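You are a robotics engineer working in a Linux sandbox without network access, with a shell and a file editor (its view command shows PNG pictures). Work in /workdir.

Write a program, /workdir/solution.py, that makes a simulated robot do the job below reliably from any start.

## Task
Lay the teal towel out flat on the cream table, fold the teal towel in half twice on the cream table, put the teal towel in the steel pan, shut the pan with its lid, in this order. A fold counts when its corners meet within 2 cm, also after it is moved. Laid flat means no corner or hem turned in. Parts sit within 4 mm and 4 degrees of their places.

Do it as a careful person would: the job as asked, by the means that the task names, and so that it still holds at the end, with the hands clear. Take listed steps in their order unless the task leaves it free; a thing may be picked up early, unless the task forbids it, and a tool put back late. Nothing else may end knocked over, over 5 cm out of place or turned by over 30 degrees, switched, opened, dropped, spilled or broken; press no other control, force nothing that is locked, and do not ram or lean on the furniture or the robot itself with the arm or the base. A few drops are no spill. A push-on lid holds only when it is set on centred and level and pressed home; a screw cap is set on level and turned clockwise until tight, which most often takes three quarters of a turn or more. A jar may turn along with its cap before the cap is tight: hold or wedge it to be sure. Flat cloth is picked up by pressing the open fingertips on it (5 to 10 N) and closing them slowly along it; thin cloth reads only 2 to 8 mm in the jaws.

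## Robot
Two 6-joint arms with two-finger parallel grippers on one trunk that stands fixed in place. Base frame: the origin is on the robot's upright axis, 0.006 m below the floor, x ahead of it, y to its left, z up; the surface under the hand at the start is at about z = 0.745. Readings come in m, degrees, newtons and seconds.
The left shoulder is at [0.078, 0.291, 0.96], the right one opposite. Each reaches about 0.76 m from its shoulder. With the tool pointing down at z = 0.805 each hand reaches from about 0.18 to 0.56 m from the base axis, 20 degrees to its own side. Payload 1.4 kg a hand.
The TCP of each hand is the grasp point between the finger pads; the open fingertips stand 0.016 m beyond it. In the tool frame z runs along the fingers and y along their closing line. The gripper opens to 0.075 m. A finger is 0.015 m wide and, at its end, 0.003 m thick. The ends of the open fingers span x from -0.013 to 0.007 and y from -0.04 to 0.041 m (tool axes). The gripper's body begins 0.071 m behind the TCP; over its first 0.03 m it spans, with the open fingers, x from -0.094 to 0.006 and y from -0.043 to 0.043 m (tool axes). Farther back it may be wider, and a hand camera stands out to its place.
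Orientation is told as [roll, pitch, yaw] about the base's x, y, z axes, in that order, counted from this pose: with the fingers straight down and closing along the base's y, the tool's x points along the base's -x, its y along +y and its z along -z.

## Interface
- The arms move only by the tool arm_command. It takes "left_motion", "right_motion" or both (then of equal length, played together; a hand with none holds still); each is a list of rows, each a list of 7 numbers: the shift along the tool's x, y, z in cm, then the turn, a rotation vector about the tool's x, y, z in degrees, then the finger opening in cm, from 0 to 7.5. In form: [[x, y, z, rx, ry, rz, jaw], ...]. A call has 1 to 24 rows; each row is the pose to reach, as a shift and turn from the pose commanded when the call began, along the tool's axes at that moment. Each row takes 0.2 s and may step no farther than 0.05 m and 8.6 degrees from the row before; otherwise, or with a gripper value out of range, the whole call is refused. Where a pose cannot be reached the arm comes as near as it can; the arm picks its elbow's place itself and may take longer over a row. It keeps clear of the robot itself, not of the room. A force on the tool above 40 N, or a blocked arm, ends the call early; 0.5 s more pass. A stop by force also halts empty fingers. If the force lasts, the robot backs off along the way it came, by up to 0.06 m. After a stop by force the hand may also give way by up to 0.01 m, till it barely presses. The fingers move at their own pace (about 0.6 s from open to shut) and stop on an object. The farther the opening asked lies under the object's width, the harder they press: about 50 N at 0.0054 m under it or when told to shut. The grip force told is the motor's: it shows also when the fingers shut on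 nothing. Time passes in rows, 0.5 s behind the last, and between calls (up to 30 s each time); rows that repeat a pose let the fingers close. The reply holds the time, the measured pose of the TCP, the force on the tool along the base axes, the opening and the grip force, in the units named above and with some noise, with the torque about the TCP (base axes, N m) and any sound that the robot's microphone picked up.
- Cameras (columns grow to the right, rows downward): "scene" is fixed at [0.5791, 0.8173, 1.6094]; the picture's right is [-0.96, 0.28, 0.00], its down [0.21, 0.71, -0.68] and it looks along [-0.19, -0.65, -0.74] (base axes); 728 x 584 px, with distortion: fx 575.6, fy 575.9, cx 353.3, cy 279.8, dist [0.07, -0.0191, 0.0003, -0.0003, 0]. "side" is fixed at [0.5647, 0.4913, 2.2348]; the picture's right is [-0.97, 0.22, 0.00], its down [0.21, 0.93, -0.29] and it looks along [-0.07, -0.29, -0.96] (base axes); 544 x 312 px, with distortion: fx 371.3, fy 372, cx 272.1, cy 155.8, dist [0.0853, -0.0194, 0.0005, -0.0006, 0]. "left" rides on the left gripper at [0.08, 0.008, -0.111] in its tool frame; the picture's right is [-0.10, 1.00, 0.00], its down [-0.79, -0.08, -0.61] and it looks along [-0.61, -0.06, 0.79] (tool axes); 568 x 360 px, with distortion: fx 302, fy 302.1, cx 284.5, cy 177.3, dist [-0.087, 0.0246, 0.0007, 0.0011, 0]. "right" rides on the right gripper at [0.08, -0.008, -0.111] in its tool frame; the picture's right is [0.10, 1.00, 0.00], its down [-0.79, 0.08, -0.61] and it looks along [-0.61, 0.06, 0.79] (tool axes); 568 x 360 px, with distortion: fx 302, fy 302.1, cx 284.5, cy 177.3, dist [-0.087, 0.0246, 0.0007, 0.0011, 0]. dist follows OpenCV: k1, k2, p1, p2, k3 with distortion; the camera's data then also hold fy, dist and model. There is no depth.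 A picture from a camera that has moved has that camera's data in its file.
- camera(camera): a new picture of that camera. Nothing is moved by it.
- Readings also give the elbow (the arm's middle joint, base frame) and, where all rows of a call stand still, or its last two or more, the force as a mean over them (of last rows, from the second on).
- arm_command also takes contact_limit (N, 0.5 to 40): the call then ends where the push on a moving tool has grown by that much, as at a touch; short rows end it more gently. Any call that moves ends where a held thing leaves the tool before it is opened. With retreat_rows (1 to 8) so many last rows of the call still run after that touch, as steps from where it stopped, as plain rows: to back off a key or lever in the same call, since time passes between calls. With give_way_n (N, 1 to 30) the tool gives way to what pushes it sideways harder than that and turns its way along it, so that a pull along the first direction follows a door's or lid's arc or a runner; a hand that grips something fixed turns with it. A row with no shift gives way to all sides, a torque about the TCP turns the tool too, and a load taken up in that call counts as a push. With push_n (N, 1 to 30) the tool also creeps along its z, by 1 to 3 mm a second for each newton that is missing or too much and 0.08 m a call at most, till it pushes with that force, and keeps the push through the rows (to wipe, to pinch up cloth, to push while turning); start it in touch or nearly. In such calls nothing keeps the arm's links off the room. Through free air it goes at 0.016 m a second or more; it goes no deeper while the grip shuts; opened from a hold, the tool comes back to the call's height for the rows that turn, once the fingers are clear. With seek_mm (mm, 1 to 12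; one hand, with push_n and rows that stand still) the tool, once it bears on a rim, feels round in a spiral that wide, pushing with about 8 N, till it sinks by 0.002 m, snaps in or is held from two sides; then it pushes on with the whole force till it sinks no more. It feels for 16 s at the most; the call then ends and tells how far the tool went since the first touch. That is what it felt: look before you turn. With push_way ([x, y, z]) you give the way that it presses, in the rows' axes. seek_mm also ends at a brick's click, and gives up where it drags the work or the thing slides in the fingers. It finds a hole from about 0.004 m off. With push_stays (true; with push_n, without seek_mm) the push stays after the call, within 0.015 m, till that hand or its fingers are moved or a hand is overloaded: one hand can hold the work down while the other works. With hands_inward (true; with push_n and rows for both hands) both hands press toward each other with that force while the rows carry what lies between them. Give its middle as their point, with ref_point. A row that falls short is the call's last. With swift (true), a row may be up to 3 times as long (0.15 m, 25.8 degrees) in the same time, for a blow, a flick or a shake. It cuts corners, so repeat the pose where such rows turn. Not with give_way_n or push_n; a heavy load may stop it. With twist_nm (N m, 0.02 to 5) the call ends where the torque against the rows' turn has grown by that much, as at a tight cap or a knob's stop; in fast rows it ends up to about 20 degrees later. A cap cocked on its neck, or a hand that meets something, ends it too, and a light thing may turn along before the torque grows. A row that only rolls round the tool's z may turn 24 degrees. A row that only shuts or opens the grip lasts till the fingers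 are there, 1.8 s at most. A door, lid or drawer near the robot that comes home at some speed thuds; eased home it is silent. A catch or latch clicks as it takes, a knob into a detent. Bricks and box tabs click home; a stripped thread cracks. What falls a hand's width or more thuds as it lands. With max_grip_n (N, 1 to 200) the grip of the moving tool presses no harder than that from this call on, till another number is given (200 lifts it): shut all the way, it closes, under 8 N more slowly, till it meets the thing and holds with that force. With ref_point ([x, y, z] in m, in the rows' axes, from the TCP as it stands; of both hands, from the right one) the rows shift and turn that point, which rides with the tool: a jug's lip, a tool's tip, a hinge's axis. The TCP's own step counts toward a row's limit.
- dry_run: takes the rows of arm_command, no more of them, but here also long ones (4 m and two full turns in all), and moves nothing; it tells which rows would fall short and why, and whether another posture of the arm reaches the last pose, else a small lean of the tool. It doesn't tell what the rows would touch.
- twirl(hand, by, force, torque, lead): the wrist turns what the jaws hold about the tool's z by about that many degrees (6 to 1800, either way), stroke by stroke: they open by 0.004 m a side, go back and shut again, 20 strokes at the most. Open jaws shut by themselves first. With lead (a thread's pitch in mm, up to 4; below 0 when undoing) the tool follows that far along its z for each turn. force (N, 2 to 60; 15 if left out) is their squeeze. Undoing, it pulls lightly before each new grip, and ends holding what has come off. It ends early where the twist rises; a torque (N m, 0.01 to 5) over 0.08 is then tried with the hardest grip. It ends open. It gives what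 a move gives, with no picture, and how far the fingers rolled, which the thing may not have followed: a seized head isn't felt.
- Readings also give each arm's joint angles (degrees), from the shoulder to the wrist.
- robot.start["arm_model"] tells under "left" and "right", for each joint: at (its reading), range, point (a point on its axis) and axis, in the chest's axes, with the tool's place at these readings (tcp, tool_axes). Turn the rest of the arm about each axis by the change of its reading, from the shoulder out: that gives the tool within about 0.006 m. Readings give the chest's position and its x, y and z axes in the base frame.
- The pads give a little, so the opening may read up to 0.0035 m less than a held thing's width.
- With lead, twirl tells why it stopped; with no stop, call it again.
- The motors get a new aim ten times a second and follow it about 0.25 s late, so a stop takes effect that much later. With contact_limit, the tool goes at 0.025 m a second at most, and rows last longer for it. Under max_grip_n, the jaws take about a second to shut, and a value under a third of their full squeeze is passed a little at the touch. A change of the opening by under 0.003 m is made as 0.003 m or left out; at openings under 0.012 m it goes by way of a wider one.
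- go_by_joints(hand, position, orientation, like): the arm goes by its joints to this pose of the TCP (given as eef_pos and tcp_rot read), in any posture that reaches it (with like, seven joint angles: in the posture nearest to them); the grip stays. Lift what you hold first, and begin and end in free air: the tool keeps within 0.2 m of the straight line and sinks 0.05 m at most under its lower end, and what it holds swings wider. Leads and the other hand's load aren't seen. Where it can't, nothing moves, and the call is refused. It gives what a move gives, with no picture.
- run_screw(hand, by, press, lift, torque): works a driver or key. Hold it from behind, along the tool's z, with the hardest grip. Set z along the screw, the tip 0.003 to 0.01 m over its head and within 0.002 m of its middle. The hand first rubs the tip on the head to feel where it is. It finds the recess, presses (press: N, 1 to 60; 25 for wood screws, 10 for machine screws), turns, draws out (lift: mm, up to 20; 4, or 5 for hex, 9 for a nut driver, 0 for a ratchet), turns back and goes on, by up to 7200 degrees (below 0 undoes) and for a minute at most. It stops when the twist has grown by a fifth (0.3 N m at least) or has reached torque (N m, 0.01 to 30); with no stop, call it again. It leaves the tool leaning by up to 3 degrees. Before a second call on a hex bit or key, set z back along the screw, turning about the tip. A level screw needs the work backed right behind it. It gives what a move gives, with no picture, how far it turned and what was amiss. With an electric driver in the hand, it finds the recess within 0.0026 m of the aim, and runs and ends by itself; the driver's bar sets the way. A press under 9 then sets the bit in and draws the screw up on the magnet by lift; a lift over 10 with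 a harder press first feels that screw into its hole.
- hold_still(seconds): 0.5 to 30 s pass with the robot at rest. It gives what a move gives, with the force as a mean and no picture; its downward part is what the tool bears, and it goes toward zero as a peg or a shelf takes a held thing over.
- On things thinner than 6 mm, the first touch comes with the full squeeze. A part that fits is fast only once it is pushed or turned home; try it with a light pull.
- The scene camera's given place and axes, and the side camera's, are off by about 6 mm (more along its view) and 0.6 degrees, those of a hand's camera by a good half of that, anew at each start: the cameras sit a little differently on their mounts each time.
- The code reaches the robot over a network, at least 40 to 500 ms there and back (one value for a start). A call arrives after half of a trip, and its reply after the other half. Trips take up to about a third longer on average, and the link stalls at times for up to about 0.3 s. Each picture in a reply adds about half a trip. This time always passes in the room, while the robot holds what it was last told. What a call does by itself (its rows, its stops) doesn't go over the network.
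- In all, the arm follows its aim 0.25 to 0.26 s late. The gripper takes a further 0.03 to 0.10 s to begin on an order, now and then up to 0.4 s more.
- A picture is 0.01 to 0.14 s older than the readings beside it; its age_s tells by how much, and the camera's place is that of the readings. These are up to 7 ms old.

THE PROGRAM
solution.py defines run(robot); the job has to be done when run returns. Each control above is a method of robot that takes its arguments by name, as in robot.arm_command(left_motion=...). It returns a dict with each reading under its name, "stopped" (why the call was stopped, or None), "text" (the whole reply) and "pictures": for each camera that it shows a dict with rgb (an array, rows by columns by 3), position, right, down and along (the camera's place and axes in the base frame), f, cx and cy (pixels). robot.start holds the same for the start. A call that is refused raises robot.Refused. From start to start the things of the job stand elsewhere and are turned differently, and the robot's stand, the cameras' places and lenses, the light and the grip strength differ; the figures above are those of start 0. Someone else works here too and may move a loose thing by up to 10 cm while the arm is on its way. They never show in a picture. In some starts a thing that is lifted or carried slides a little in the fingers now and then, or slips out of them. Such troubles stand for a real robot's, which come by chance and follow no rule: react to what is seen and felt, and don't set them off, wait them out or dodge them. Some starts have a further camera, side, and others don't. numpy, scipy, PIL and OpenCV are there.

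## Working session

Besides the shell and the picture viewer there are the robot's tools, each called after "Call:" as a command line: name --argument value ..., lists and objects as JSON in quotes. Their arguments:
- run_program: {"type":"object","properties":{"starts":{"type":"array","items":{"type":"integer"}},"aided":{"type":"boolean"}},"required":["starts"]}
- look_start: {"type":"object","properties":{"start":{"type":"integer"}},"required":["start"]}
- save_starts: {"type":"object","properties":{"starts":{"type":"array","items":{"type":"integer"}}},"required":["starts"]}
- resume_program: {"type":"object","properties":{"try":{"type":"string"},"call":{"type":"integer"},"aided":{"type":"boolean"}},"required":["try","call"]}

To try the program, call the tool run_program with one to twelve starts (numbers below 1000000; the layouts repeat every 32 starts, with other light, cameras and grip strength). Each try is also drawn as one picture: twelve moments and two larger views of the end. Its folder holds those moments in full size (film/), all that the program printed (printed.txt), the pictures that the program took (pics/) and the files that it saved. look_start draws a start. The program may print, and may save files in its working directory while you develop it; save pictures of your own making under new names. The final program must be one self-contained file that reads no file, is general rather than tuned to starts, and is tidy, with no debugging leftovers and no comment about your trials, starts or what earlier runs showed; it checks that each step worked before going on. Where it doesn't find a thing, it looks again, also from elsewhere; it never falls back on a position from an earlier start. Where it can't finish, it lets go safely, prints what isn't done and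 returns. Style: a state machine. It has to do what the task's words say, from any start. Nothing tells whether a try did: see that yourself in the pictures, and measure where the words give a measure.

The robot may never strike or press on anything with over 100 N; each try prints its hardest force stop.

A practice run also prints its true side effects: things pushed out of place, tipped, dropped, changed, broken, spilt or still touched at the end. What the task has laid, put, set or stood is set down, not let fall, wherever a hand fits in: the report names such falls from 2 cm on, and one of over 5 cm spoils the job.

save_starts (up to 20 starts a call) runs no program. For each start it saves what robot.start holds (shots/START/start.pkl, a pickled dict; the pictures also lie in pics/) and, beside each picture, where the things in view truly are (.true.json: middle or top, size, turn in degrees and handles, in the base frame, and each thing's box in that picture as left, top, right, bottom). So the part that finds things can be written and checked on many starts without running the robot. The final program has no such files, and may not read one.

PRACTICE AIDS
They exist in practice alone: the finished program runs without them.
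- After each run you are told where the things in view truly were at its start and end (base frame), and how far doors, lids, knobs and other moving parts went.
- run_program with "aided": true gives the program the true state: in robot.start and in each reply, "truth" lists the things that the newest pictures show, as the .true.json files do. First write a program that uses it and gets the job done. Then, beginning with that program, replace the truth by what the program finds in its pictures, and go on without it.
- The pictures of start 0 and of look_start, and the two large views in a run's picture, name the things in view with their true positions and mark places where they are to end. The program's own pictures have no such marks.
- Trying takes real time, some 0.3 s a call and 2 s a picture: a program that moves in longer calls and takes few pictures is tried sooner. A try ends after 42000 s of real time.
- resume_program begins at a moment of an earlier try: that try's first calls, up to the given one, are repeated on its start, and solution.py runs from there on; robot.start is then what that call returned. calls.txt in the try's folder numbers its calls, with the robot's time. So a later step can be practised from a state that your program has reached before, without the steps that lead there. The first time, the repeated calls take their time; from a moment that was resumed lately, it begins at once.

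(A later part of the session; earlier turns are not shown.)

```bash
cd /workdir; cat src/70_cloth.py src/35_outline.py src/32_table.py
```

```text
# ---------------------------------------------------------------- handling cloth

def finger_pose(point, axes, out, jaw):
    """The pose that has the tip of the finger on the side out at the point."""
    return tip_pose(point, axes).shifted(-axes[:, 1] * np.sign(axes[:2, 1] @ out) * (jaw / 2 + 0.003))


@dataclass
class EndGrip:
    """A grip across the end of a folded towel. The left hand takes left ends, the right hand right ends."""
    hand: str
    lean: float

    TILT, DEPTH, FROM_CORNER = 28, 0.032, 0.048

    def axes(self, out_angle, tilt):
        """For an end that points that way; tilt (degrees) points the fingers into the towel."""
        return tool_axes(out_angle - SIDE[self.hand] * np.pi / 2, self.lean, -SIDE[self.hand] * tilt * DEG)

    def closing(self, edge, out, z):
        """The poses in which the fingers begin and finish closing."""
        return [finger_pose(at_height(edge + out * beyond, z), self.axes(bearing(out), self.TILT), out, jaw)
                for beyond, jaw in ((0.012, JAW_OPEN), (-self.DEPTH, 0.0))]


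class Hands:
    """Pinching, carrying and letting go of cloth."""

    PINCH_JAW, HOVER, SQUEEZE = 0.045, 0.09, 40
    EMPTY, FIRM = 0.0012, 0.0022

    def __init__(self, body, scene):
        self.body, self.scene = body, scene
        self.corner_yaw = dict.fromkeys(HANDS, np.pi)  # each hand's yaw, from the way in which its corner points

    def holds(self, hand):
        return self.body.jaw[hand] < self.EMPTY < self.body.opening(hand)

    def fits(self, hand, pose, jaw):
        return (all(posture_is_free(hand, posture_for(hand, pose.shifted(UP * rise))) for rise in (-0.015, 0.04))
                and self.scene.gap_to_things(pose, jaw) > 0.006)

    def grip_pose(self, hand, spot, yaw, freedom=90):
        """A pose with both fingertips on the spot, as near to that yaw, or else to its opposite, as can be."""
        point = at_height(spot, self.scene.table_z)
        options = itertools.product((0, 180), range(-freedom, freedom + 1, 15), range(-32, 41, 4))
        for flip, swerve, lean in sorted(options, key=lambda o: 0.1 * o[0] + abs(o[1]) + 2.5 * abs(o[2])):
            pose = tip_pose(point, tool_axes(yaw + (flip + swerve) * DEG, lean * DEG))
            if self.fits(hand, pose, self.PINCH_JAW):
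                return pose
        raise StepFailed("a part of the towel is out of reach")

    def hover(self, hand, grip, height=CLOTH):
        """Bring the open hand over a grip, and see the towel from there."""
        pose = reaching_pose(hand, grip.to_base(TIP) + UP * self.HOVER, grip.axes)
        self.body.travel({hand: posture_for(hand, pose)}, JAW_OPEN)
        return self.glance(hand, height)

    def glance(self, hand, height=CLOTH):
        return Outline([self.body.look(hand)], self.scene.table_z + height - CLOTH / 2, self.body.tip(hand), 0.3)

    def press(self, hand, grip, jaw, slide=np.zeros(3), force=8):
        """Press the open fingertips on the table, shut them slowly, and rise a little."""
        body = self.body
        push = {"push_n": force, "push_way": (-grip.axes[2]).tolist(), "max_grip_n": self.SQUEEZE}
        body.sink(hand, grip, jaw)
        body.play({hand: [(None, jaw)] * 4}, **push)
        start = body.aimed_pose(hand)
        rows = [(start.shifted(share * slide), (1 - share) * jaw) for share in np.arange(1, 9) / 8]
        for _ in range(3):
            if body.play({hand: rows}, **push):
                break
            rows = [(None, body.opening(hand) / 2), (None, 0.0), (None, 0.0)]
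        self.ease_off(hand, grip.p[2] + slide[2] + 0.025)
        return body.opening(hand) > self.FIRM

    def ease_off(self, hand, z):
        """Rise from a press, which has moved the aim down by an unknown way."""
        body = self.body
        goal = Pose(at_height(body.pose(hand).p, z), body.aimed_pose(hand).axes)
        body.aim[hand] = Pose(at_height(body.aim[hand].p, body.read_pose(hand).p[2] - 0.015), body.aim[hand].axes)
        for _ in range(3):
            body.move({hand: [(goal, 0.0)]}, 0.4)
            if body.pose(hand).p[2] > z - 0.008:
                break

    def carrying_pose(self, hand, point, yaw):
        """As near to that yaw as the wrist turns, and higher than the point if a thing is in the way."""
        radial = bearing(point - SHOULDER[hand])
        axes = tool_axes(radial + np.clip(wrap(yaw - radial), -100 * DEG, 100 * DEG))
        for rise in np.arange(0, 0.1, 0.01):
            pose = reaching_pose(hand, point + UP * rise, axes)
            if self.scene.gap_to_things(pose, self.body.jaw[hand]) > 0.005:
                break
        return pose

    def carry(self, ways, speed=0.7, yaws=None):
        """Take the fingertips through points, turning each hand to its yaw by the end."""
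        body, paths = self.body, {}
        for hand, way in ways.items():
            points = refined(np.vstack([body.aimed_pose(hand).to_base(TIP), way]))
            radial = bearing(points[[0, -1]] - SHOULDER[hand])
            ends = np.array([body.yaw(hand), body.yaw(hand) if yaws is None else yaws[hand]])
            turning = np.linspace(*(radial + wrap(ends - radial)), len(points) + 1)[1:]
            paths[hand] = [self.carrying_pose(hand, point, yaw) for point, yaw in zip(points, turning)]
        self.guide(paths, speed)

    def carry_end(self, grip, steps, speed):
        """Take a gripped end through steps of (place, height, way in which the end points, tilt in degrees)."""
        rows = refined(np.array([np.r_[xy, self.scene.table_z + height, angle, tilt] for xy, height, angle, tilt in steps]))
        self.guide({grip.hand: [reaching_pose(grip.hand, row[:3], grip.axes(*row[3:])) for row in rows]}, speed)

    def guide(self, paths, speed):
        """Go through poses without losing what is held."""
        held = [hand for hand in HANDS if self.holds(hand)]
        done = self.body.move({hand: [(pose, None) for pose in paths[hand]] for hand in paths}, speed)
        if not all(self.holds(hand) for hand in held):
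            raise StepFailed("something slipped out of the fingers")
        if not done:
            raise StepFailed("an arm was held up")

    def tighten(self, most):
        """Part the hands until the towel between them holds them back; gives the span that keeps it just taut."""
        body = self.body
        while True:
            aimed = body.aimed_pose("left").to_base(TIP) - body.aimed_pose("right").to_base(TIP)
            span = length(body.tip("left") - body.tip("right"))
            if length(aimed) > min(most, span + 0.02):
                return span + 0.008
            parted = body.play({hand: [(body.aimed_pose(hand).shifted(SIDE[hand] * 0.007 * unit(aimed)), None)] for hand in HANDS})
            if not parted or not all(self.holds(hand) for hand in HANDS):
                raise StepFailed("the towel slipped")

    def let_go(self, aways, jaw=0.05):
        """Open these hands and take each away by its shift."""
        body = self.body
        body.move({hand: [(None, jaw / 2), (None, jaw), (body.aimed_pose(hand).shifted(away / 3), jaw)]
                   for hand, away in aways.items()}, 0.4)
        self.carry({hand: [body.tip(hand) + away * 2 / 3] for hand, away in aways.items()})

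    def put_down(self, strokes, first_jaw=0.0, last_jaw=PINCH_JAW):
        """Lower the fingertips onto the cloth, open them there while each hand makes its stroke, and rise."""
        body, paths = self.body, {}
        for hand, stroke in strokes.items():
            pose = body.aimed_pose(hand)
            sunk = self.scene.table_z - 0.003 - pose.to_base(TIP)[2]
            paths[hand] = [(pose.shifted(at_height(share * stroke, sunk)), np.interp(share, (0, 0.7), (first_jaw, last_jaw)))
                           for share in np.linspace(0, 1, 7)]
        body.play(paths, 0.4)
        body.move({hand: [(path[-1][0].shifted(UP * rise), None) for rise in (0.02, 0.1)] for hand, path in paths.items()}, 0.6)

    def pinch_tip(self, hand, tip, out):
        """Pinch a corner that sticks out, looking again from just above it."""
        for inset in (0.04, 0.045, 0.037):
            for _ in range(3):
                seen = tip
                tip, out = self.hover(hand, self.grip_pose(hand, tip - out * inset, bearing(-out))).tip(out, tip)
                if length(tip - seen) < 0.02:
                    break
            if self.press(hand, self.grip_pose(hand, tip - out * inset, bearing(-out)), self.PINCH_JAW):
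                self.corner_yaw[hand] = self.body.yaw(hand) - bearing(out)
                return
        raise StepFailed("the fingers didn't get hold of a corner")

    def pinch_middle(self, hand, near, far, lead):
        """Pinch the hem between two corners so that the part towards near is longer by lead; gives the miss."""
        along = unit(far - near)
        out = SIDE[hand] * leftward(along)
        outline = self.hover(hand, self.grip_pose(hand, (near + far) / 2 - 0.015 * out, bearing(-out), 0))
        near, far = outline.corner(out - along, near), outline.corner(out + along, far)
        spot = outline.edge(out, (near + far + along * lead) / 2) - 0.017 * out
        c0 = true_corners()
        if not self.press(hand, self.grip_pose(hand, spot, bearing(-out), 0), self.PINCH_JAW):
            raise StepFailed("the fingers didn't get hold of a hem")
        tip0 = self.body.tip(hand)[:2]
        self.carry({hand: [at_height(spot, self.scene.table_z + 0.06)]}, 0.5)
        outline, tip = self.glance(hand), self.body.tip(hand)
        halves = [length(at_height(outline.corner(out + way, corner), self.scene.table_z) - tip)
                  for way, corner in ((-along, near), (along, far))]
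        k = [length(c0[:, :2] - c).argmin() for c in (near, far)]
        dbg("miss", hand, mm(halves), "true", mm(length(true_corners()[k] - tip)), "w", mm(length(far - near)), "spot", mm((spot - c0[k, :2].mean(0)) @ along), "tip", mm(tip0 - spot))
        return halves[0] - halves[1] - lead

    def smooth(self, spots, strokes):
        """Set the fingertips on these spots of the towel and draw them along."""
        for hand, spot in spots.items():
            grip = self.grip_pose(hand, spot, bearing(spot - SHOULDER[hand][:2]))
            self.body.travel({hand: posture_for(hand, grip.shifted(UP * 0.04))}, 0.01)
        self.put_down(strokes, 0.01, 0.01)

    def take_end(self, grip, corner, out, layers):
        """Close the fingers across an end near its open corner, one under all layers and one on top."""
        inward = SIDE[grip.hand] * leftward(out)
        spot = corner + inward * grip.FROM_CORNER
        upright = tip_pose(at_height(spot, self.scene.table_z), grip.axes(bearing(out), 0))
        outline = self.hover(grip.hand, upright, layers * CLOTH)
        corner = outline.corner(out - inward, corner)
        edge = outline.edge(out, corner + inward * grip.FROM_CORNER)
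        start, end = grip.closing(edge, out, self.scene.table_z)
        self.body.travel({grip.hand: posture_for(grip.hand, start.shifted(UP * 0.05))}, JAW_OPEN)
        if not self.press(grip.hand, start, JAW_OPEN, end.p - start.p, 6):
            raise StepFailed("the fingers didn't get hold of the towel's end")
        return corner, edge


# ---------------------------------------------------------------- finding the towel

CLOTH = 0.005


class Outline:
    """Where the towel covers a level plane, as some pictures show it."""

    CELL = 0.002

    def __init__(self, pictures, z, centre, reach, whole=False):
        self.grid = plan_grid(centre, 0, reach, self.CELL)
        teal = bare = np.zeros(self.grid.shape[:2], bool)
        for picture in pictures:
            pixels = picture.project(at_height(self.grid, z))
            covered = sample(picture.towel, pixels) > 0.5
            teal = teal | covered
            bare = bare | (~covered & (sample(picture.hidden, pixels, 1.0) == 0))
        teal &= ~bare
        labels, _ = ndimage.label(cv2.dilate(teal.astype(np.uint8), disc(3)))
        sizes = np.bincount(labels[teal], minlength=labels.max() + 1)
        self.mask = teal & (sizes[labels] >= max(60, sizes.max() * whole))
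        self.cells = self.grid[self.mask]
        self.rim = self.grid[self.mask & ndimage.binary_dilation(bare & ~ndimage.binary_fill_holes(self.mask))]
        self.cut_off = self.grid[self.mask & ndimage.binary_dilation(~teal & ~bare, iterations=2)]
        self.area = len(self.cells) * self.CELL ** 2
        if len(self.rim) < 10:
            raise StepFailed("the towel wasn't seen")

    def around(self, point, radius):
        return self.cells[length(self.cells - point[:2]) < radius]

    def corner(self, out, near=None, radius=0.06):
        """The point that sticks out farthest that way."""
        cells = self.cells if near is None else self.around(near, radius)
        if len(cells) < 40:
            raise StepFailed("the towel isn't where it was expected")
        reach = cells @ unit(out)
        return cells[reach > reach.max() - 0.003].mean(axis=0) + 0.002 * unit(out)

    def tip(self, out, near=None, radius=0.07):
        """A corner, and the way in which it points."""
        for _ in range(2):
            near, radius = self.corner(out, near, radius), 0.045
            out = unit(near - self.around(near, radius).mean(axis=0))
        return near, out

    def angle_at(self, corner, radius=0.04):
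        return 2 * len(self.around(corner, radius)) * (self.CELL / radius) ** 2

    def edge(self, out, near):
        """Where the towel ends, going that way through a point."""
        aside, ahead = ((self.cells - near) @ np.column_stack([leftward(out), out])).T
        ahead = ahead[(np.abs(aside) < 0.01) & (np.abs(ahead) < 0.06)]
        if len(ahead) < 20:
            raise StepFailed("the towel isn't where it was expected")
        return near + out * np.sort(ahead)[-5]


class Shape:
    """An outline taken as a rectangle. Its corners go by (1 far or -1 near, 1 left or -1 right)."""

    def __init__(self, outline, yaw):
        self.outline = outline
        centre, size, angle = cv2.minAreaRect((1000 * outline.cells).astype(np.float32))
        self.centre, self.size = np.array(centre) / 1000, np.sort(size) / 1000
        self.yaw = yaw + wrap((angle + 90 * (size[0] > size[1])) * DEG - yaw, np.pi)
        self.across, self.along = heading(self.yaw), leftward(heading(self.yaw))
        self.corners = {(i, j): outline.corner(i * self.across + j * self.along)
                        for i, j in ((1, 1), (-1, 1), (-1, -1), (1, -1))}
        self.angles = {key: outline.angle_at(corner) for key, corner in self.corners.items()}
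        ring = np.array(list(self.corners.values()))
        following = np.roll(ring, -1, axis=0)
        self.widths, self.lengths = length(following - ring).reshape(2, 2).T
        self.raggedness = np.percentile(segment_distance(outline.rim[:, None], ring, following).min(axis=1), 99)

    def is_neat(self, folds):
        """Whether this is the towel lying flat, after so many folds."""
        widths, lengths = (((0.278, 0.32), (0.425, 0.475)), ((0.132, 0.168), (0.42, 0.475)),
                           ((0.125, 0.18), (0.2, 0.25)))[folds]
        return (widths[0] < min(self.widths) and self.size[0] < widths[1] + 0.01 and max(self.widths) < widths[1]
                and lengths[0] < min(self.lengths) and max(self.lengths) < lengths[1]
                and max(self.angles.values()) < 112 * DEG and self.raggedness < 0.018)

    def open_hem(self):
        """The long side (1 far, -1 near) that lies best spread out, with both its corners free; None if neither."""
        def flaw(side):
            span = length(self.corners[side, 1] - self.corners[side, -1])
            return max(abs(span - 0.44) / 0.05, *(abs(self.angles[side, j] - 88 * DEG) / (35 * DEG) for j in (1, -1)))

        side = min((-1, 1), key=lambda side: flaw(side) + 0.15 * side)
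        return side if flaw(side) < 1 and self.outline.area > 0.085 else None


def hem_contrast(picture, z, start, end):
    """How clearly a hem that lies on other cloth shows, roughly along this line."""
    cloth = np.where(cv2.erode(picture.towel, disc(2)) > 0, picture.grey, np.float32(np.nan))
    share, across = np.linspace(0, 1, 50)[:, None, None], leftward(unit(end - start))
    best = 0.0
    for slant in np.arange(-0.03, 0.031, 0.002):
        aside = np.arange(-0.04, 0.04, 0.001)[:, None] + slant * (share - 0.5)
        strip = sample(cloth, picture.project(at_height(start + share * (end - start) + aside * across, z)), np.nan)
        dips = np.nan_to_num(np.clip(strip[:, :-6] + strip[:, 6:] - 2 * strip[:, 3:-3], -0.25, 0.25))
        best = max(best, dips.mean(axis=0).max())
    return best


# ---------------------------------------------------------------- finding the table and a place to work

TOWEL_HALF = np.array([0.15, 0.225])


def table_votes(picture, points, places):
    """For each point: 1 if the picture shows the table's colour there, -1 if another, 0 if it can't tell."""
    covered = cv2.dilate(picture.hidden | picture.towel, disc(4))
    pixels = picture.project(points)
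    for name, place in places.items():
        corners = place.to_base(np.vstack([box_corners(box) for box in SOLIDS[name]]))
        if picture.camera.from_base(corners)[:, 2].min() > 0.05:
            cv2.fillConvexPoly(covered, cv2.convexHull(picture.project(corners).astype(np.int32)), 1)
    seen = sample(covered, pixels, 1.0) == 0
    beside = seen & (np.min([outside(place, OUTER_HALF, points) for place in places.values()], axis=0) < 0.06)
    if beside.sum() < 20:
        return np.zeros(seen.shape)
    colour = np.log(sample(picture.smooth, pixels) + 4)
    colour -= np.median(colour[beside], axis=0)
    return seen * np.where((colour.mean(axis=-1) > -0.7) & (np.ptp(colour, axis=-1) < 0.12), 1.0, -1.0)


def find_table(pictures, places):
    """The rectangle that covers most of the table's colour; far off, where a wall may look alike, it counts little."""
    z = places["lid"].p[2]
    grid = plan_grid((0.4, 0), 0, 1.0, 0.0125)
    votes = np.clip(sum(table_votes(picture, at_height(grid, z), places) for picture in pictures), -2, 2)
    votes[(votes < 0) & np.all(np.abs(grid) < DECK[1, :2] + 0.03, axis=-1)] = 0
    middle = (places["lid"].p + places["pan"].p) / 2
    behind = (grid - middle[:2]) @ leftward(unit(places["pan"].p - middle)) > 0.1
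    cells, weights = grid[votes != 0], (votes * np.where(behind & (votes > 0), 0.02, 1))[votes != 0]
    cell, best = 0.005, (-np.inf, None)
    for angle in bearing(places["lid"].p - middle) + np.arange(-140, -40) * DEG:
        frame = level_pose(middle, z, angle)
        counts, steps, _ = np.histogram2d(*frame.from_base(at_height(cells, z))[:, :2].T,
                                          np.arange(-1.2, 1.2, cell), weights=weights)
        _, top, _, (column, row) = cv2.minMaxLoc(cv2.blur(counts, (2 * TABLE_HALF[::-1] / cell).round().astype(int).tolist()))
        if top > best[0]:
            best = (top, level_pose(frame.to_base([steps[row], steps[column], 0]), z, angle))
    return best[1]


def choose_site(table, pan):
    """Where to spread the towel (x across it, y along it): in easy reach, clear of the pan, with room for the lid."""
    centres = plan_grid((0.45, 0.05), 0, 0.3, 0.01)[:, 24:42].reshape(-1, 2)
    best = (np.inf, None)
    for yaw in np.arange(-40, 41, 5) * DEG:
        rim = centres[:, None] + np.vstack([border((0, 0), yaw, TOWEL_HALF), border((0, 0), yaw, TOWEL_HALF / 2)[::4]])
        to_pan, to_edge = outside(pan, OUTER_HALF, rim).min(axis=1), -outside(table, TABLE_HALF, rim).max(axis=1)
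        to_lid = TABLE_HALF[1] - 2 * OUTER_HALF[0] - table.from_base(at_height(rim, 0))[..., 1].max(axis=1)
        lacks = [(10, 0.03 - to_pan), (1, 0.06 - to_pan), (10, 0.015 - to_edge), (2, 0.04 - to_edge),
                 (4, 0.03 - to_lid), (0.7, 0.08 - to_lid), (5, 0.265 - rim[..., 0].min(axis=1)),
                 (0.3, centres[:, 0] - 0.42), (0.3, np.abs(centres[:, 1] - 0.02))]
        for hand in HANDS:
            hem = centres + SIDE[hand] * TOWEL_HALF[1] * leftward(heading(yaw))
            lacks.append((2, length(hem - SHOULDER[hand][:2]) - 0.43))
        cost = sum(weight * np.maximum(lack, 0) for weight, lack in lacks) + 0.2 * abs(yaw)
        if cost.min() < best[0]:
            best = (cost.min(), level_pose(centres[cost.argmin()], table.p[2], yaw))
    return best[1]
```

```bash
cd /workdir; cat src/50_body.py src/60_world.py
```

```text
# ---------------------------------------------------------------- moving the arms

class StepFailed(Exception):
    """A step didn't work; the state machine looks again and retries."""


def tool_axes(yaw, lean=0.0, tilt=0.0):
    """Fingers down and closing across the heading yaw; lean points them ahead, tilt to the left."""
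    return turn(UP * yaw) @ turn([tilt, 0.0, 0.0]) @ turn([0.0, -lean, 0.0]) @ TOOL_DOWN


def rest_posture(hand, swing):
    """The arm drawn in, its hand high, swung outward by that angle."""
    return np.array([SIDE[hand] * swing, -8 * DEG, 102 * DEG, 80 * DEG, 0.0, 0.0])


def posture_is_free(hand, posture, margin=3 * DEG):
    """Within the joints' ranges and clear of the robot's trunk and of the arm's own links."""
    if slack(posture) < margin:
        return False
    balls = arm_balls(hand, posture)
    own, upper = balls[:len(HAND_BALLS)], balls[len(HAND_BALLS):len(HAND_BALLS) + 6]
    return min(box_gap(own[:, :3], own[:, 3], DECK), box_gap(balls[:, :3], balls[:, 3], MAST),
               ball_gap(own, upper)) > 0.012


def tip_pose(point, axes):
    """The pose that has the middle of the fingertips at the point."""
    return Pose(np.asarray(point, float) - axes @ TIP, axes)


def reaching_pose(hand, point, axes):
    """The fingertips at the point, the hand tipped away from its shoulder no more than it needs to get there."""
    hinge = unit(np.cross(point - SHOULDER[hand], UP))
    for angle in sorted(np.arange(-39, 106, 3) * DEG, key=abs):
        pose = tip_pose(point, turn(angle * hinge) @ axes)
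        if posture_is_free(hand, posture_for(hand, pose)):
            return pose
    raise StepFailed("a place is out of reach")


def arms_gap(postures):
    return ball_gap(*(arm_balls(hand, postures[hand]) for hand in HANDS))


class Body:
    """The robot's controls, in true poses: the calibration is applied both ways."""

    ROW_SHIFT, ROW_TURN, ROWS_A_CALL = 0.047, 8.2 * DEG, 24
    LAG_SHIFT, LAG_TURN = 0.004, 0.6 * DEG

    def __init__(self, robot):
        self.robot = robot
        self.readings = robot.start
        self.aim = {hand: self.read_pose(hand) for hand in HANDS}
        self.jaw = {hand: min(self.opening(hand), JAW_OPEN) for hand in HANDS}
        self.lenses = {name: Picture(name, robot.start["pictures"][name]) for name in HANDS + ("scene",)}
        self.calibration = Calibration({hand: self.aim[hand].inverse() @ self.lenses[hand].told for hand in HANDS})

    def read_pose(self, hand):
        spin = Rotation.from_euler("xyz", self.readings[hand + "_tcp_rot"], degrees=True).as_matrix()
        return Pose(np.array(self.readings[hand + "_eef_pos"], float), spin @ TOOL_DOWN)

    def opening(self, hand):
        return float(self.readings[hand + "_opening"])

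    def pose(self, hand):
        return self.calibration.true_pose(hand, posture_for(hand, self.read_pose(hand)))

    def tip(self, hand):
        return self.pose(hand).to_base(TIP)

    def yaw(self, hand):
        """The yaw that the hand would have if it were stood upright."""
        axes = self.aimed_pose(hand).axes
        lean = np.cross(axes[:, 2], -UP)
        return bearing(-turn(unit(lean) * np.arccos(np.clip(-axes[2, 2], -1, 1))) @ axes[:, 0])

    def posture(self, hand):
        return posture_for(hand, self.pose(hand))

    def aimed_pose(self, hand):
        return self.calibration.true_pose(hand, posture_for(hand, self.aim[hand]))

    def aimed_posture(self, hand):
        return posture_for(hand, self.aimed_pose(hand))

    def as_read(self, hand, pose):
        if slack(posture_for(hand, pose)) < 0:
            pose = reaching_pose(hand, pose.to_base(TIP), pose.axes)
        return forward(hand, np.clip(self.calibration.read_posture(hand, pose), POSTURE_LOW, POSTURE_HIGH))[0]

    def look(self, name):
        picture = Picture(name, self.robot.camera(camera=name)["pictures"][name])
        if name in HANDS:
            picture.posture = posture_for(name, picture.told @ self.calibration.mounts[name].inverse())
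        picture.camera = self.calibration.camera(picture)
        for hand in HANDS:
            if hand != name:
                picture.hide_balls(arm_balls(hand, self.posture(hand)))
            picture.hide_fingers(self.pose(hand), self.opening(hand))
        for box in (DECK, MAST):
            picture.hide_hull(box_corners(box, 12))
        return picture

    def move(self, paths, speed=1.0, **options):
        """As play, for paths that end in free air, where the readings show what the aim truly is."""
        done = self.play(paths, speed, **options)
        for hand in paths:
            read, aim = self.read_pose(hand), self.aim[hand]
            shift, twist = aim.p - read.p, turn_vector(read.axes.T @ aim.axes)
            self.aim[hand] = Pose(read.p + unit(shift) * min(length(shift), self.LAG_SHIFT),
                                  read.axes @ turn(unit(twist) * min(length(twist), self.LAG_TURN)))
        return done

    def play(self, paths, speed=1.0, **options):
        """Go through lists of (pose, jaw) for each hand; None keeps either. False if stopped on the way."""
        rows = {hand: [(self.aim[hand], self.jaw[hand])] for hand in paths}
        for leg in zip(*paths.values()):
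            ends, count = {}, 1
            for hand, (pose, jaw) in zip(paths, leg):
                start, start_jaw = rows[hand][-1]
                end = start if pose is None else self.as_read(hand, pose)
                ends[hand] = (start, end, start_jaw, start_jaw if jaw is None else jaw)
                count = max(count, int(np.ceil(length(end.p - start.p) / (self.ROW_SHIFT * speed))),
                            int(np.ceil(length(turn_vector(start.axes.T @ end.axes)) / (self.ROW_TURN * speed ** 0.5))))
            for hand, (start, end, start_jaw, end_jaw) in ends.items():
                rows[hand] += [(start.towards(end, share), start_jaw + share * (end_jaw - start_jaw))
                               for share in np.arange(1, count + 1) / count]
        total = len(next(iter(rows.values())))
        return all(self.send({hand: rows[hand][first:first + self.ROWS_A_CALL] for hand in rows}, options)
                   for first in range(1, total, self.ROWS_A_CALL))

    def send(self, rows, options):
        motions = {}
        for hand in rows:
            back = self.aim[hand].inverse()
            motions[hand + "_motion"] = [
                np.r_[100 * (back @ pose).p, turn_vector((back @ pose).axes) / DEG, np.clip(100 * jaw, 0, 7.5)].tolist()
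                for pose, jaw in rows[hand]]
        try:
            self.readings = self.robot.arm_command(**motions, **options)
        except self.robot.Refused as refusal:
            raise StepFailed(f"a move was refused: {refusal}") from refusal
        stopped = self.readings["stopped"] or "out of reach" in self.readings["text"]
        for hand in rows:
            if stopped:
                self.take_up_aim(hand, [(self.aim[hand], self.jaw[hand])] + rows[hand])
            else:
                self.aim[hand], self.jaw[hand] = rows[hand][-1]
        return not stopped

    def take_up_aim(self, hand, rows):
        """After a stop the aim lies on the rows' line, as far along as the tool got."""
        read = self.read_pose(hand)
        passed = [(a.towards(b, share), jaw) for (a, _), (b, jaw) in zip(rows, rows[1:]) for share in np.linspace(0, 1, 21)]
        pose, self.jaw[hand] = min(
            passed, key=lambda row: length(row[0].p - read.p) + 0.05 * np.linalg.norm(row[0].axes - read.axes))
        self.aim[hand] = read if "measured" in self.readings["text"] or length(pose.p - read.p) > 0.008 else pose

    def sink(self, hand, pose, jaw, heights=(0.03, 0.018, 0.008, 0.0), **options):
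        """Come down to a pose step by step, each step making up for what the last one missed sideways."""
        offset = np.zeros(3)
        for index, height in enumerate(heights):
            if not self.play({hand: [(pose.shifted(offset + UP * height), jaw)]}, 0.25 if index else 0.7, **options):
                raise StepFailed("a hand was held up on its way down")
            offset = np.clip(offset + 0.8 * at_height(pose.p - self.pose(hand).p, 0.0), -0.012, 0.012)

    def wait(self, seconds):
        self.readings = self.robot.hold_still(seconds=seconds)

    def route(self, goals):
        """Postures on the way to these, joint by joint; None if the robot would be in its own way."""
        now = {hand: self.aimed_posture(hand) for hand in HANDS}
        count = max(1, int(np.ceil(max(np.abs(goals[hand] - now[hand]).max() for hand in goals) / (14 * DEG))))
        steps = [{hand: now[hand] + share * (goals[hand] - now[hand]) for hand in goals}
                 for share in np.arange(1, count + 1) / count]
        return steps if all(arms_gap({**now, **step}) > min(0.01, arms_gap(now) - 0.002) for step in steps) else None

    def travel(self, goals, jaw=None, speed=1.0):
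        """Go through free air to a posture for each hand, and make sure of getting there."""
        steps = self.route(goals)
        if steps is None:
            for hand in HANDS:
                self.follow(self.route({hand: rest_posture(hand, 10 * DEG)}) or [], None, speed)
            steps = self.route(goals)
        if steps is None or not self.follow(steps, jaw, speed):
            raise StepFailed("an arm was held up on its way")
        for _ in range(3):
            astray = [hand for hand in goals if length(self.pose(hand).p - forward(hand, goals[hand])[0].p) > 0.012]
            if not astray:
                return
            self.follow([{hand: goals[hand] for hand in astray}], jaw, speed)
        raise StepFailed("a hand didn't reach its place")

    def follow(self, steps, jaw, speed):
        paths = {}
        for hand in steps[0] if steps else ():
            floor = min(self.aimed_pose(hand).p[2], forward(hand, steps[-1][hand])[0].p[2])
            poses = [forward(hand, step[hand])[0] for step in steps]
            paths[hand] = [(pose.shifted(UP * max(0.0, floor - pose.p[2])), jaw) for pose in poses]
        return not paths or self.move(paths, speed)


# ---------------------------------------------------------------- what is known of the table

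class Scene:
    """The table, the lid and the pan, and the looks that keep their places up to date."""

    SURE, LIKELY = 0.7, 0.5

    def __init__(self, body):
        self.body = body
        self.table_z = 0.74
        self.places = {}
        self.table = None

    def clear_view(self, points):
        """Draw the arms in so that the scene camera sees these points."""
        camera = self.body.lenses["scene"].told.p
        goals = {}
        for hand in HANDS:
            def cost(swing):
                balls = arm_balls(hand, rest_posture(hand, swing))
                gaps = segment_distance(balls[:, None, :3], points[None], camera) - balls[:, 3:]
                return np.mean(gaps.min(axis=0) < 0.02) + 0.03 * abs(swing - 15 * DEG)

            goals[hand] = rest_posture(hand, min(np.arange(-30, 121, 15) * DEG, key=cost))
        self.body.travel(goals, JAW_OPEN)

    def viewpoints(self, hand, target, distances):
        """Free postures from which the hand's camera has the target between the open fingertips."""
        mount = self.body.calibration.mount(hand)
        sight = unit(np.array([0.008, 0, FINGERTIP]) - mount.p)
        found = []
        for yaw, ahead, aside, distance in itertools.product(np.arange(-140, 141, 20), (-24, -12, 0, 12, 24),
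                                                             (-24, -12, 0, 12, 24), distances):
            axes = turn([aside * DEG, -ahead * DEG, 0]) @ tool_axes(yaw * DEG)
            pose = Pose(target - axes @ (mount.p + distance * sight), axes)
            if pose.p[2] > self.table_z + 0.13 and pose.p[0] < 0.62:
                posture = posture_for(hand, pose)
                if posture_is_free(hand, posture, 7 * DEG):
                    found.append(posture)
        return found

    def view(self, hand, target, distance):
        """A picture of a place on the table, from as steeply above it as the hand gets."""
        body, target = self.body, at_height(target, self.table_z)
        options = [q for q in self.viewpoints(hand, target, (distance, 1.25 * distance))
                   if arms_gap({hand: q, OTHER[hand]: body.posture(OTHER[hand])}) > 0.05]

        def cost(posture):
            sight = (forward(hand, posture)[0] @ body.calibration.mount(hand)).p - target
            return length(unit(sight)[:2]) + length(sight) + 0.12 * length(posture - body.posture(hand))

        if options:
            body.travel({hand: min(options, key=cost)}, JAW_OPEN)
        return body.look(hand)

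    def gap_to_things(self, pose, jaw, names=("lid", "pan")):
        """How far a hand at this pose is from the lid and from the pan."""
        balls = np.vstack([HAND_BALLS[:2] + [0, side * jaw / 2, 0, -0.004] for side in (1, -1)] + [HAND_BALLS[2:]])
        return min(box_gap(self.places[name].from_base(pose.to_base(balls[:, :3])), balls[:, 3], box)
                   for name in names for box in SOLIDS[name])

    def tour(self, hand, targets):
        """Pictures of each target from postures as unlike as can be."""
        chosen = []
        away = rest_posture(OTHER[hand], 70 * DEG)
        for target, count in targets:
            options = [q for q in self.viewpoints(hand, target, (0.36, 0.46, 0.6))
                       if arms_gap({hand: q, OTHER[hand]: away}) > 0.04]
            for _ in range(count if options else 0):
                chosen.append(max(options, key=lambda q: min([length((q - c) * [1, 1, 1, 1, 1.5, 1]) for c in chosen] + [2])
                                  - 3 * length(forward(hand, q)[0].p - target)))
        pictures = []
        while chosen:
            chosen.sort(key=lambda q: -np.abs(q - self.body.posture(hand)).max())
            self.body.travel({hand: chosen.pop(), OTHER[hand]: away}, JAW_OPEN)
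            pictures.append(self.body.look(hand))
        return pictures

    def search(self):
        """Find the lid and the pan roughly, anywhere on the table."""
        area = at_height(plan_grid((0.42, 0), 0, 0.6, 0.1)[:, 3:10].reshape(-1, 2), self.table_z)
        self.clear_view(area)
        found = {}
        pictures = [self.body.look("scene")]
        for swing in (-35, 0, 35, 70, None):
            for picture, name in itertools.product(pictures, FRAMES):
                score, place = search_frame(picture, name, self.table_z,
                                            avoid=found["lid"][1] if name == "pan" and "lid" in found else None)
                if score > found.get(name, (0.45,))[0]:
                    found[name] = (score, place)
            if swing is None or len(found) == 2 and min(score for score, _ in found.values()) > 0.55:
                break
            self.body.travel({hand: rest_posture(hand, swing * DEG) for hand in HANDS})
            pictures = [self.body.look(hand) for hand in HANDS]
        if len(found) < 2:
            raise StepFailed("the lid or the pan wasn't found")
        self.places = {name: place for name, (_, place) in found.items()}

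    def calibrate(self):
        """Look at the lid and the pan with every camera, and fit one true frame to it all."""
        self.search()
        pictures = [self.body.look("scene")]
        for hand in HANDS:
            near, far = sorted((place.p for place in self.places.values()), key=lambda p: length(p - SHOULDER[hand]))
            pictures += self.tour(hand, [(far, 3), (near, 4)])
        self.fit_to(pictures)
        self.table = find_table(pictures, self.places)

    def fit_to(self, pictures):
        """First by the lid, which is hard to mistake, then by both things."""
        fixes, misfits = [], []
        for names, doubt in ((["lid"], 8), (FRAMES, 4), (FRAMES, 1.5)):
            known = {fix.picture.name for fix in fixes} | {"scene"}
            for name in FRAMES:
                self.places[name], _ = refine_place(pictures[:1], name, self.places[name])
            fixes = [fix_camera(picture, name, self.places[name], doubt if picture.name in known else 8)
                     for picture in pictures for name in names
                     if picture.name == "scene" or length(picture.project(self.places[name].p) - picture.middle) < 150]
            fixes = [fix for fix in fixes if fix]
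            if fixes:
                self.places, misfits = self.body.calibration.fit(fixes, self.places, pictures)
        self.table_z = self.places["lid"].p[2]
        agreeing = Counter(fix.picture.name for fix, misfit in zip(fixes, misfits) if misfit < 5)
        if min(agreeing[hand] for hand in HANDS) < 2:
            raise StepFailed("the cameras don't agree")

    def nearer_hand(self, point):
        return min(HANDS, key=lambda hand: length((point[:2] - SHOULDER[hand][:2])))

    def locate(self, name, pictures):
        """Bring a thing's place up to date; False if the pictures don't show it near its last place."""
        known = self.places[name]
        place, share = refine_place(pictures, name, known)
        if share < self.SURE or length(place.p - known.p) > 0.01:
            for picture in pictures:
                _, rough = search_frame(picture, name, self.table_z, known.p, 0.36)
                if rough is not None:
                    place, share = max((place, share), refine_place(pictures, name, rough, (9, 5, 3)), key=lambda fit: fit[1])
        if share > self.LIKELY:
            self.places[name] = place
        return share > self.LIKELY

    def find(self, name):
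        """Look at a thing from close by and, if it isn't there, search for it."""
        for distance in (0.4, 0.55, 0.45):
            centre = self.places[name].p
            if self.locate(name, [self.view(self.nearer_hand(centre), centre, distance)]):
                return self.places[name]
            if distance > 0.5:
                self.search()
        raise StepFailed(f"the {name} wasn't found")

    def survey(self, pictures, height, centre):
        """The towel's outline, with further looks at the parts that these pictures don't show."""
        for _ in range(4):
            outline = Outline(pictures, self.table_z + height, centre, 0.65, whole=True)
            if len(outline.cut_off) < 12:
                break
            spot = outline.cut_off[length(outline.cut_off - outline.cells.mean(axis=0)).argmax()]
            pictures = pictures + [self.view(self.nearer_hand(spot), spot, 0.38)]
        return outline

    def overview(self, centre):
        """A picture of the table with the arms out of the way; things that were moved are found anew."""
        around = plan_grid(centre, 0, 0.28, 0.07).reshape(-1, 2)
        rims = [border(place.p, place.yaw, OUTER_HALF)[::5] for place in self.places.values()]
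        self.clear_view(at_height(np.vstack([around] + rims), self.table_z))
        picture = self.body.look("scene")
        for name in FRAMES:
            if not self.locate(name, [picture]):
                self.find(name)
        return picture
```

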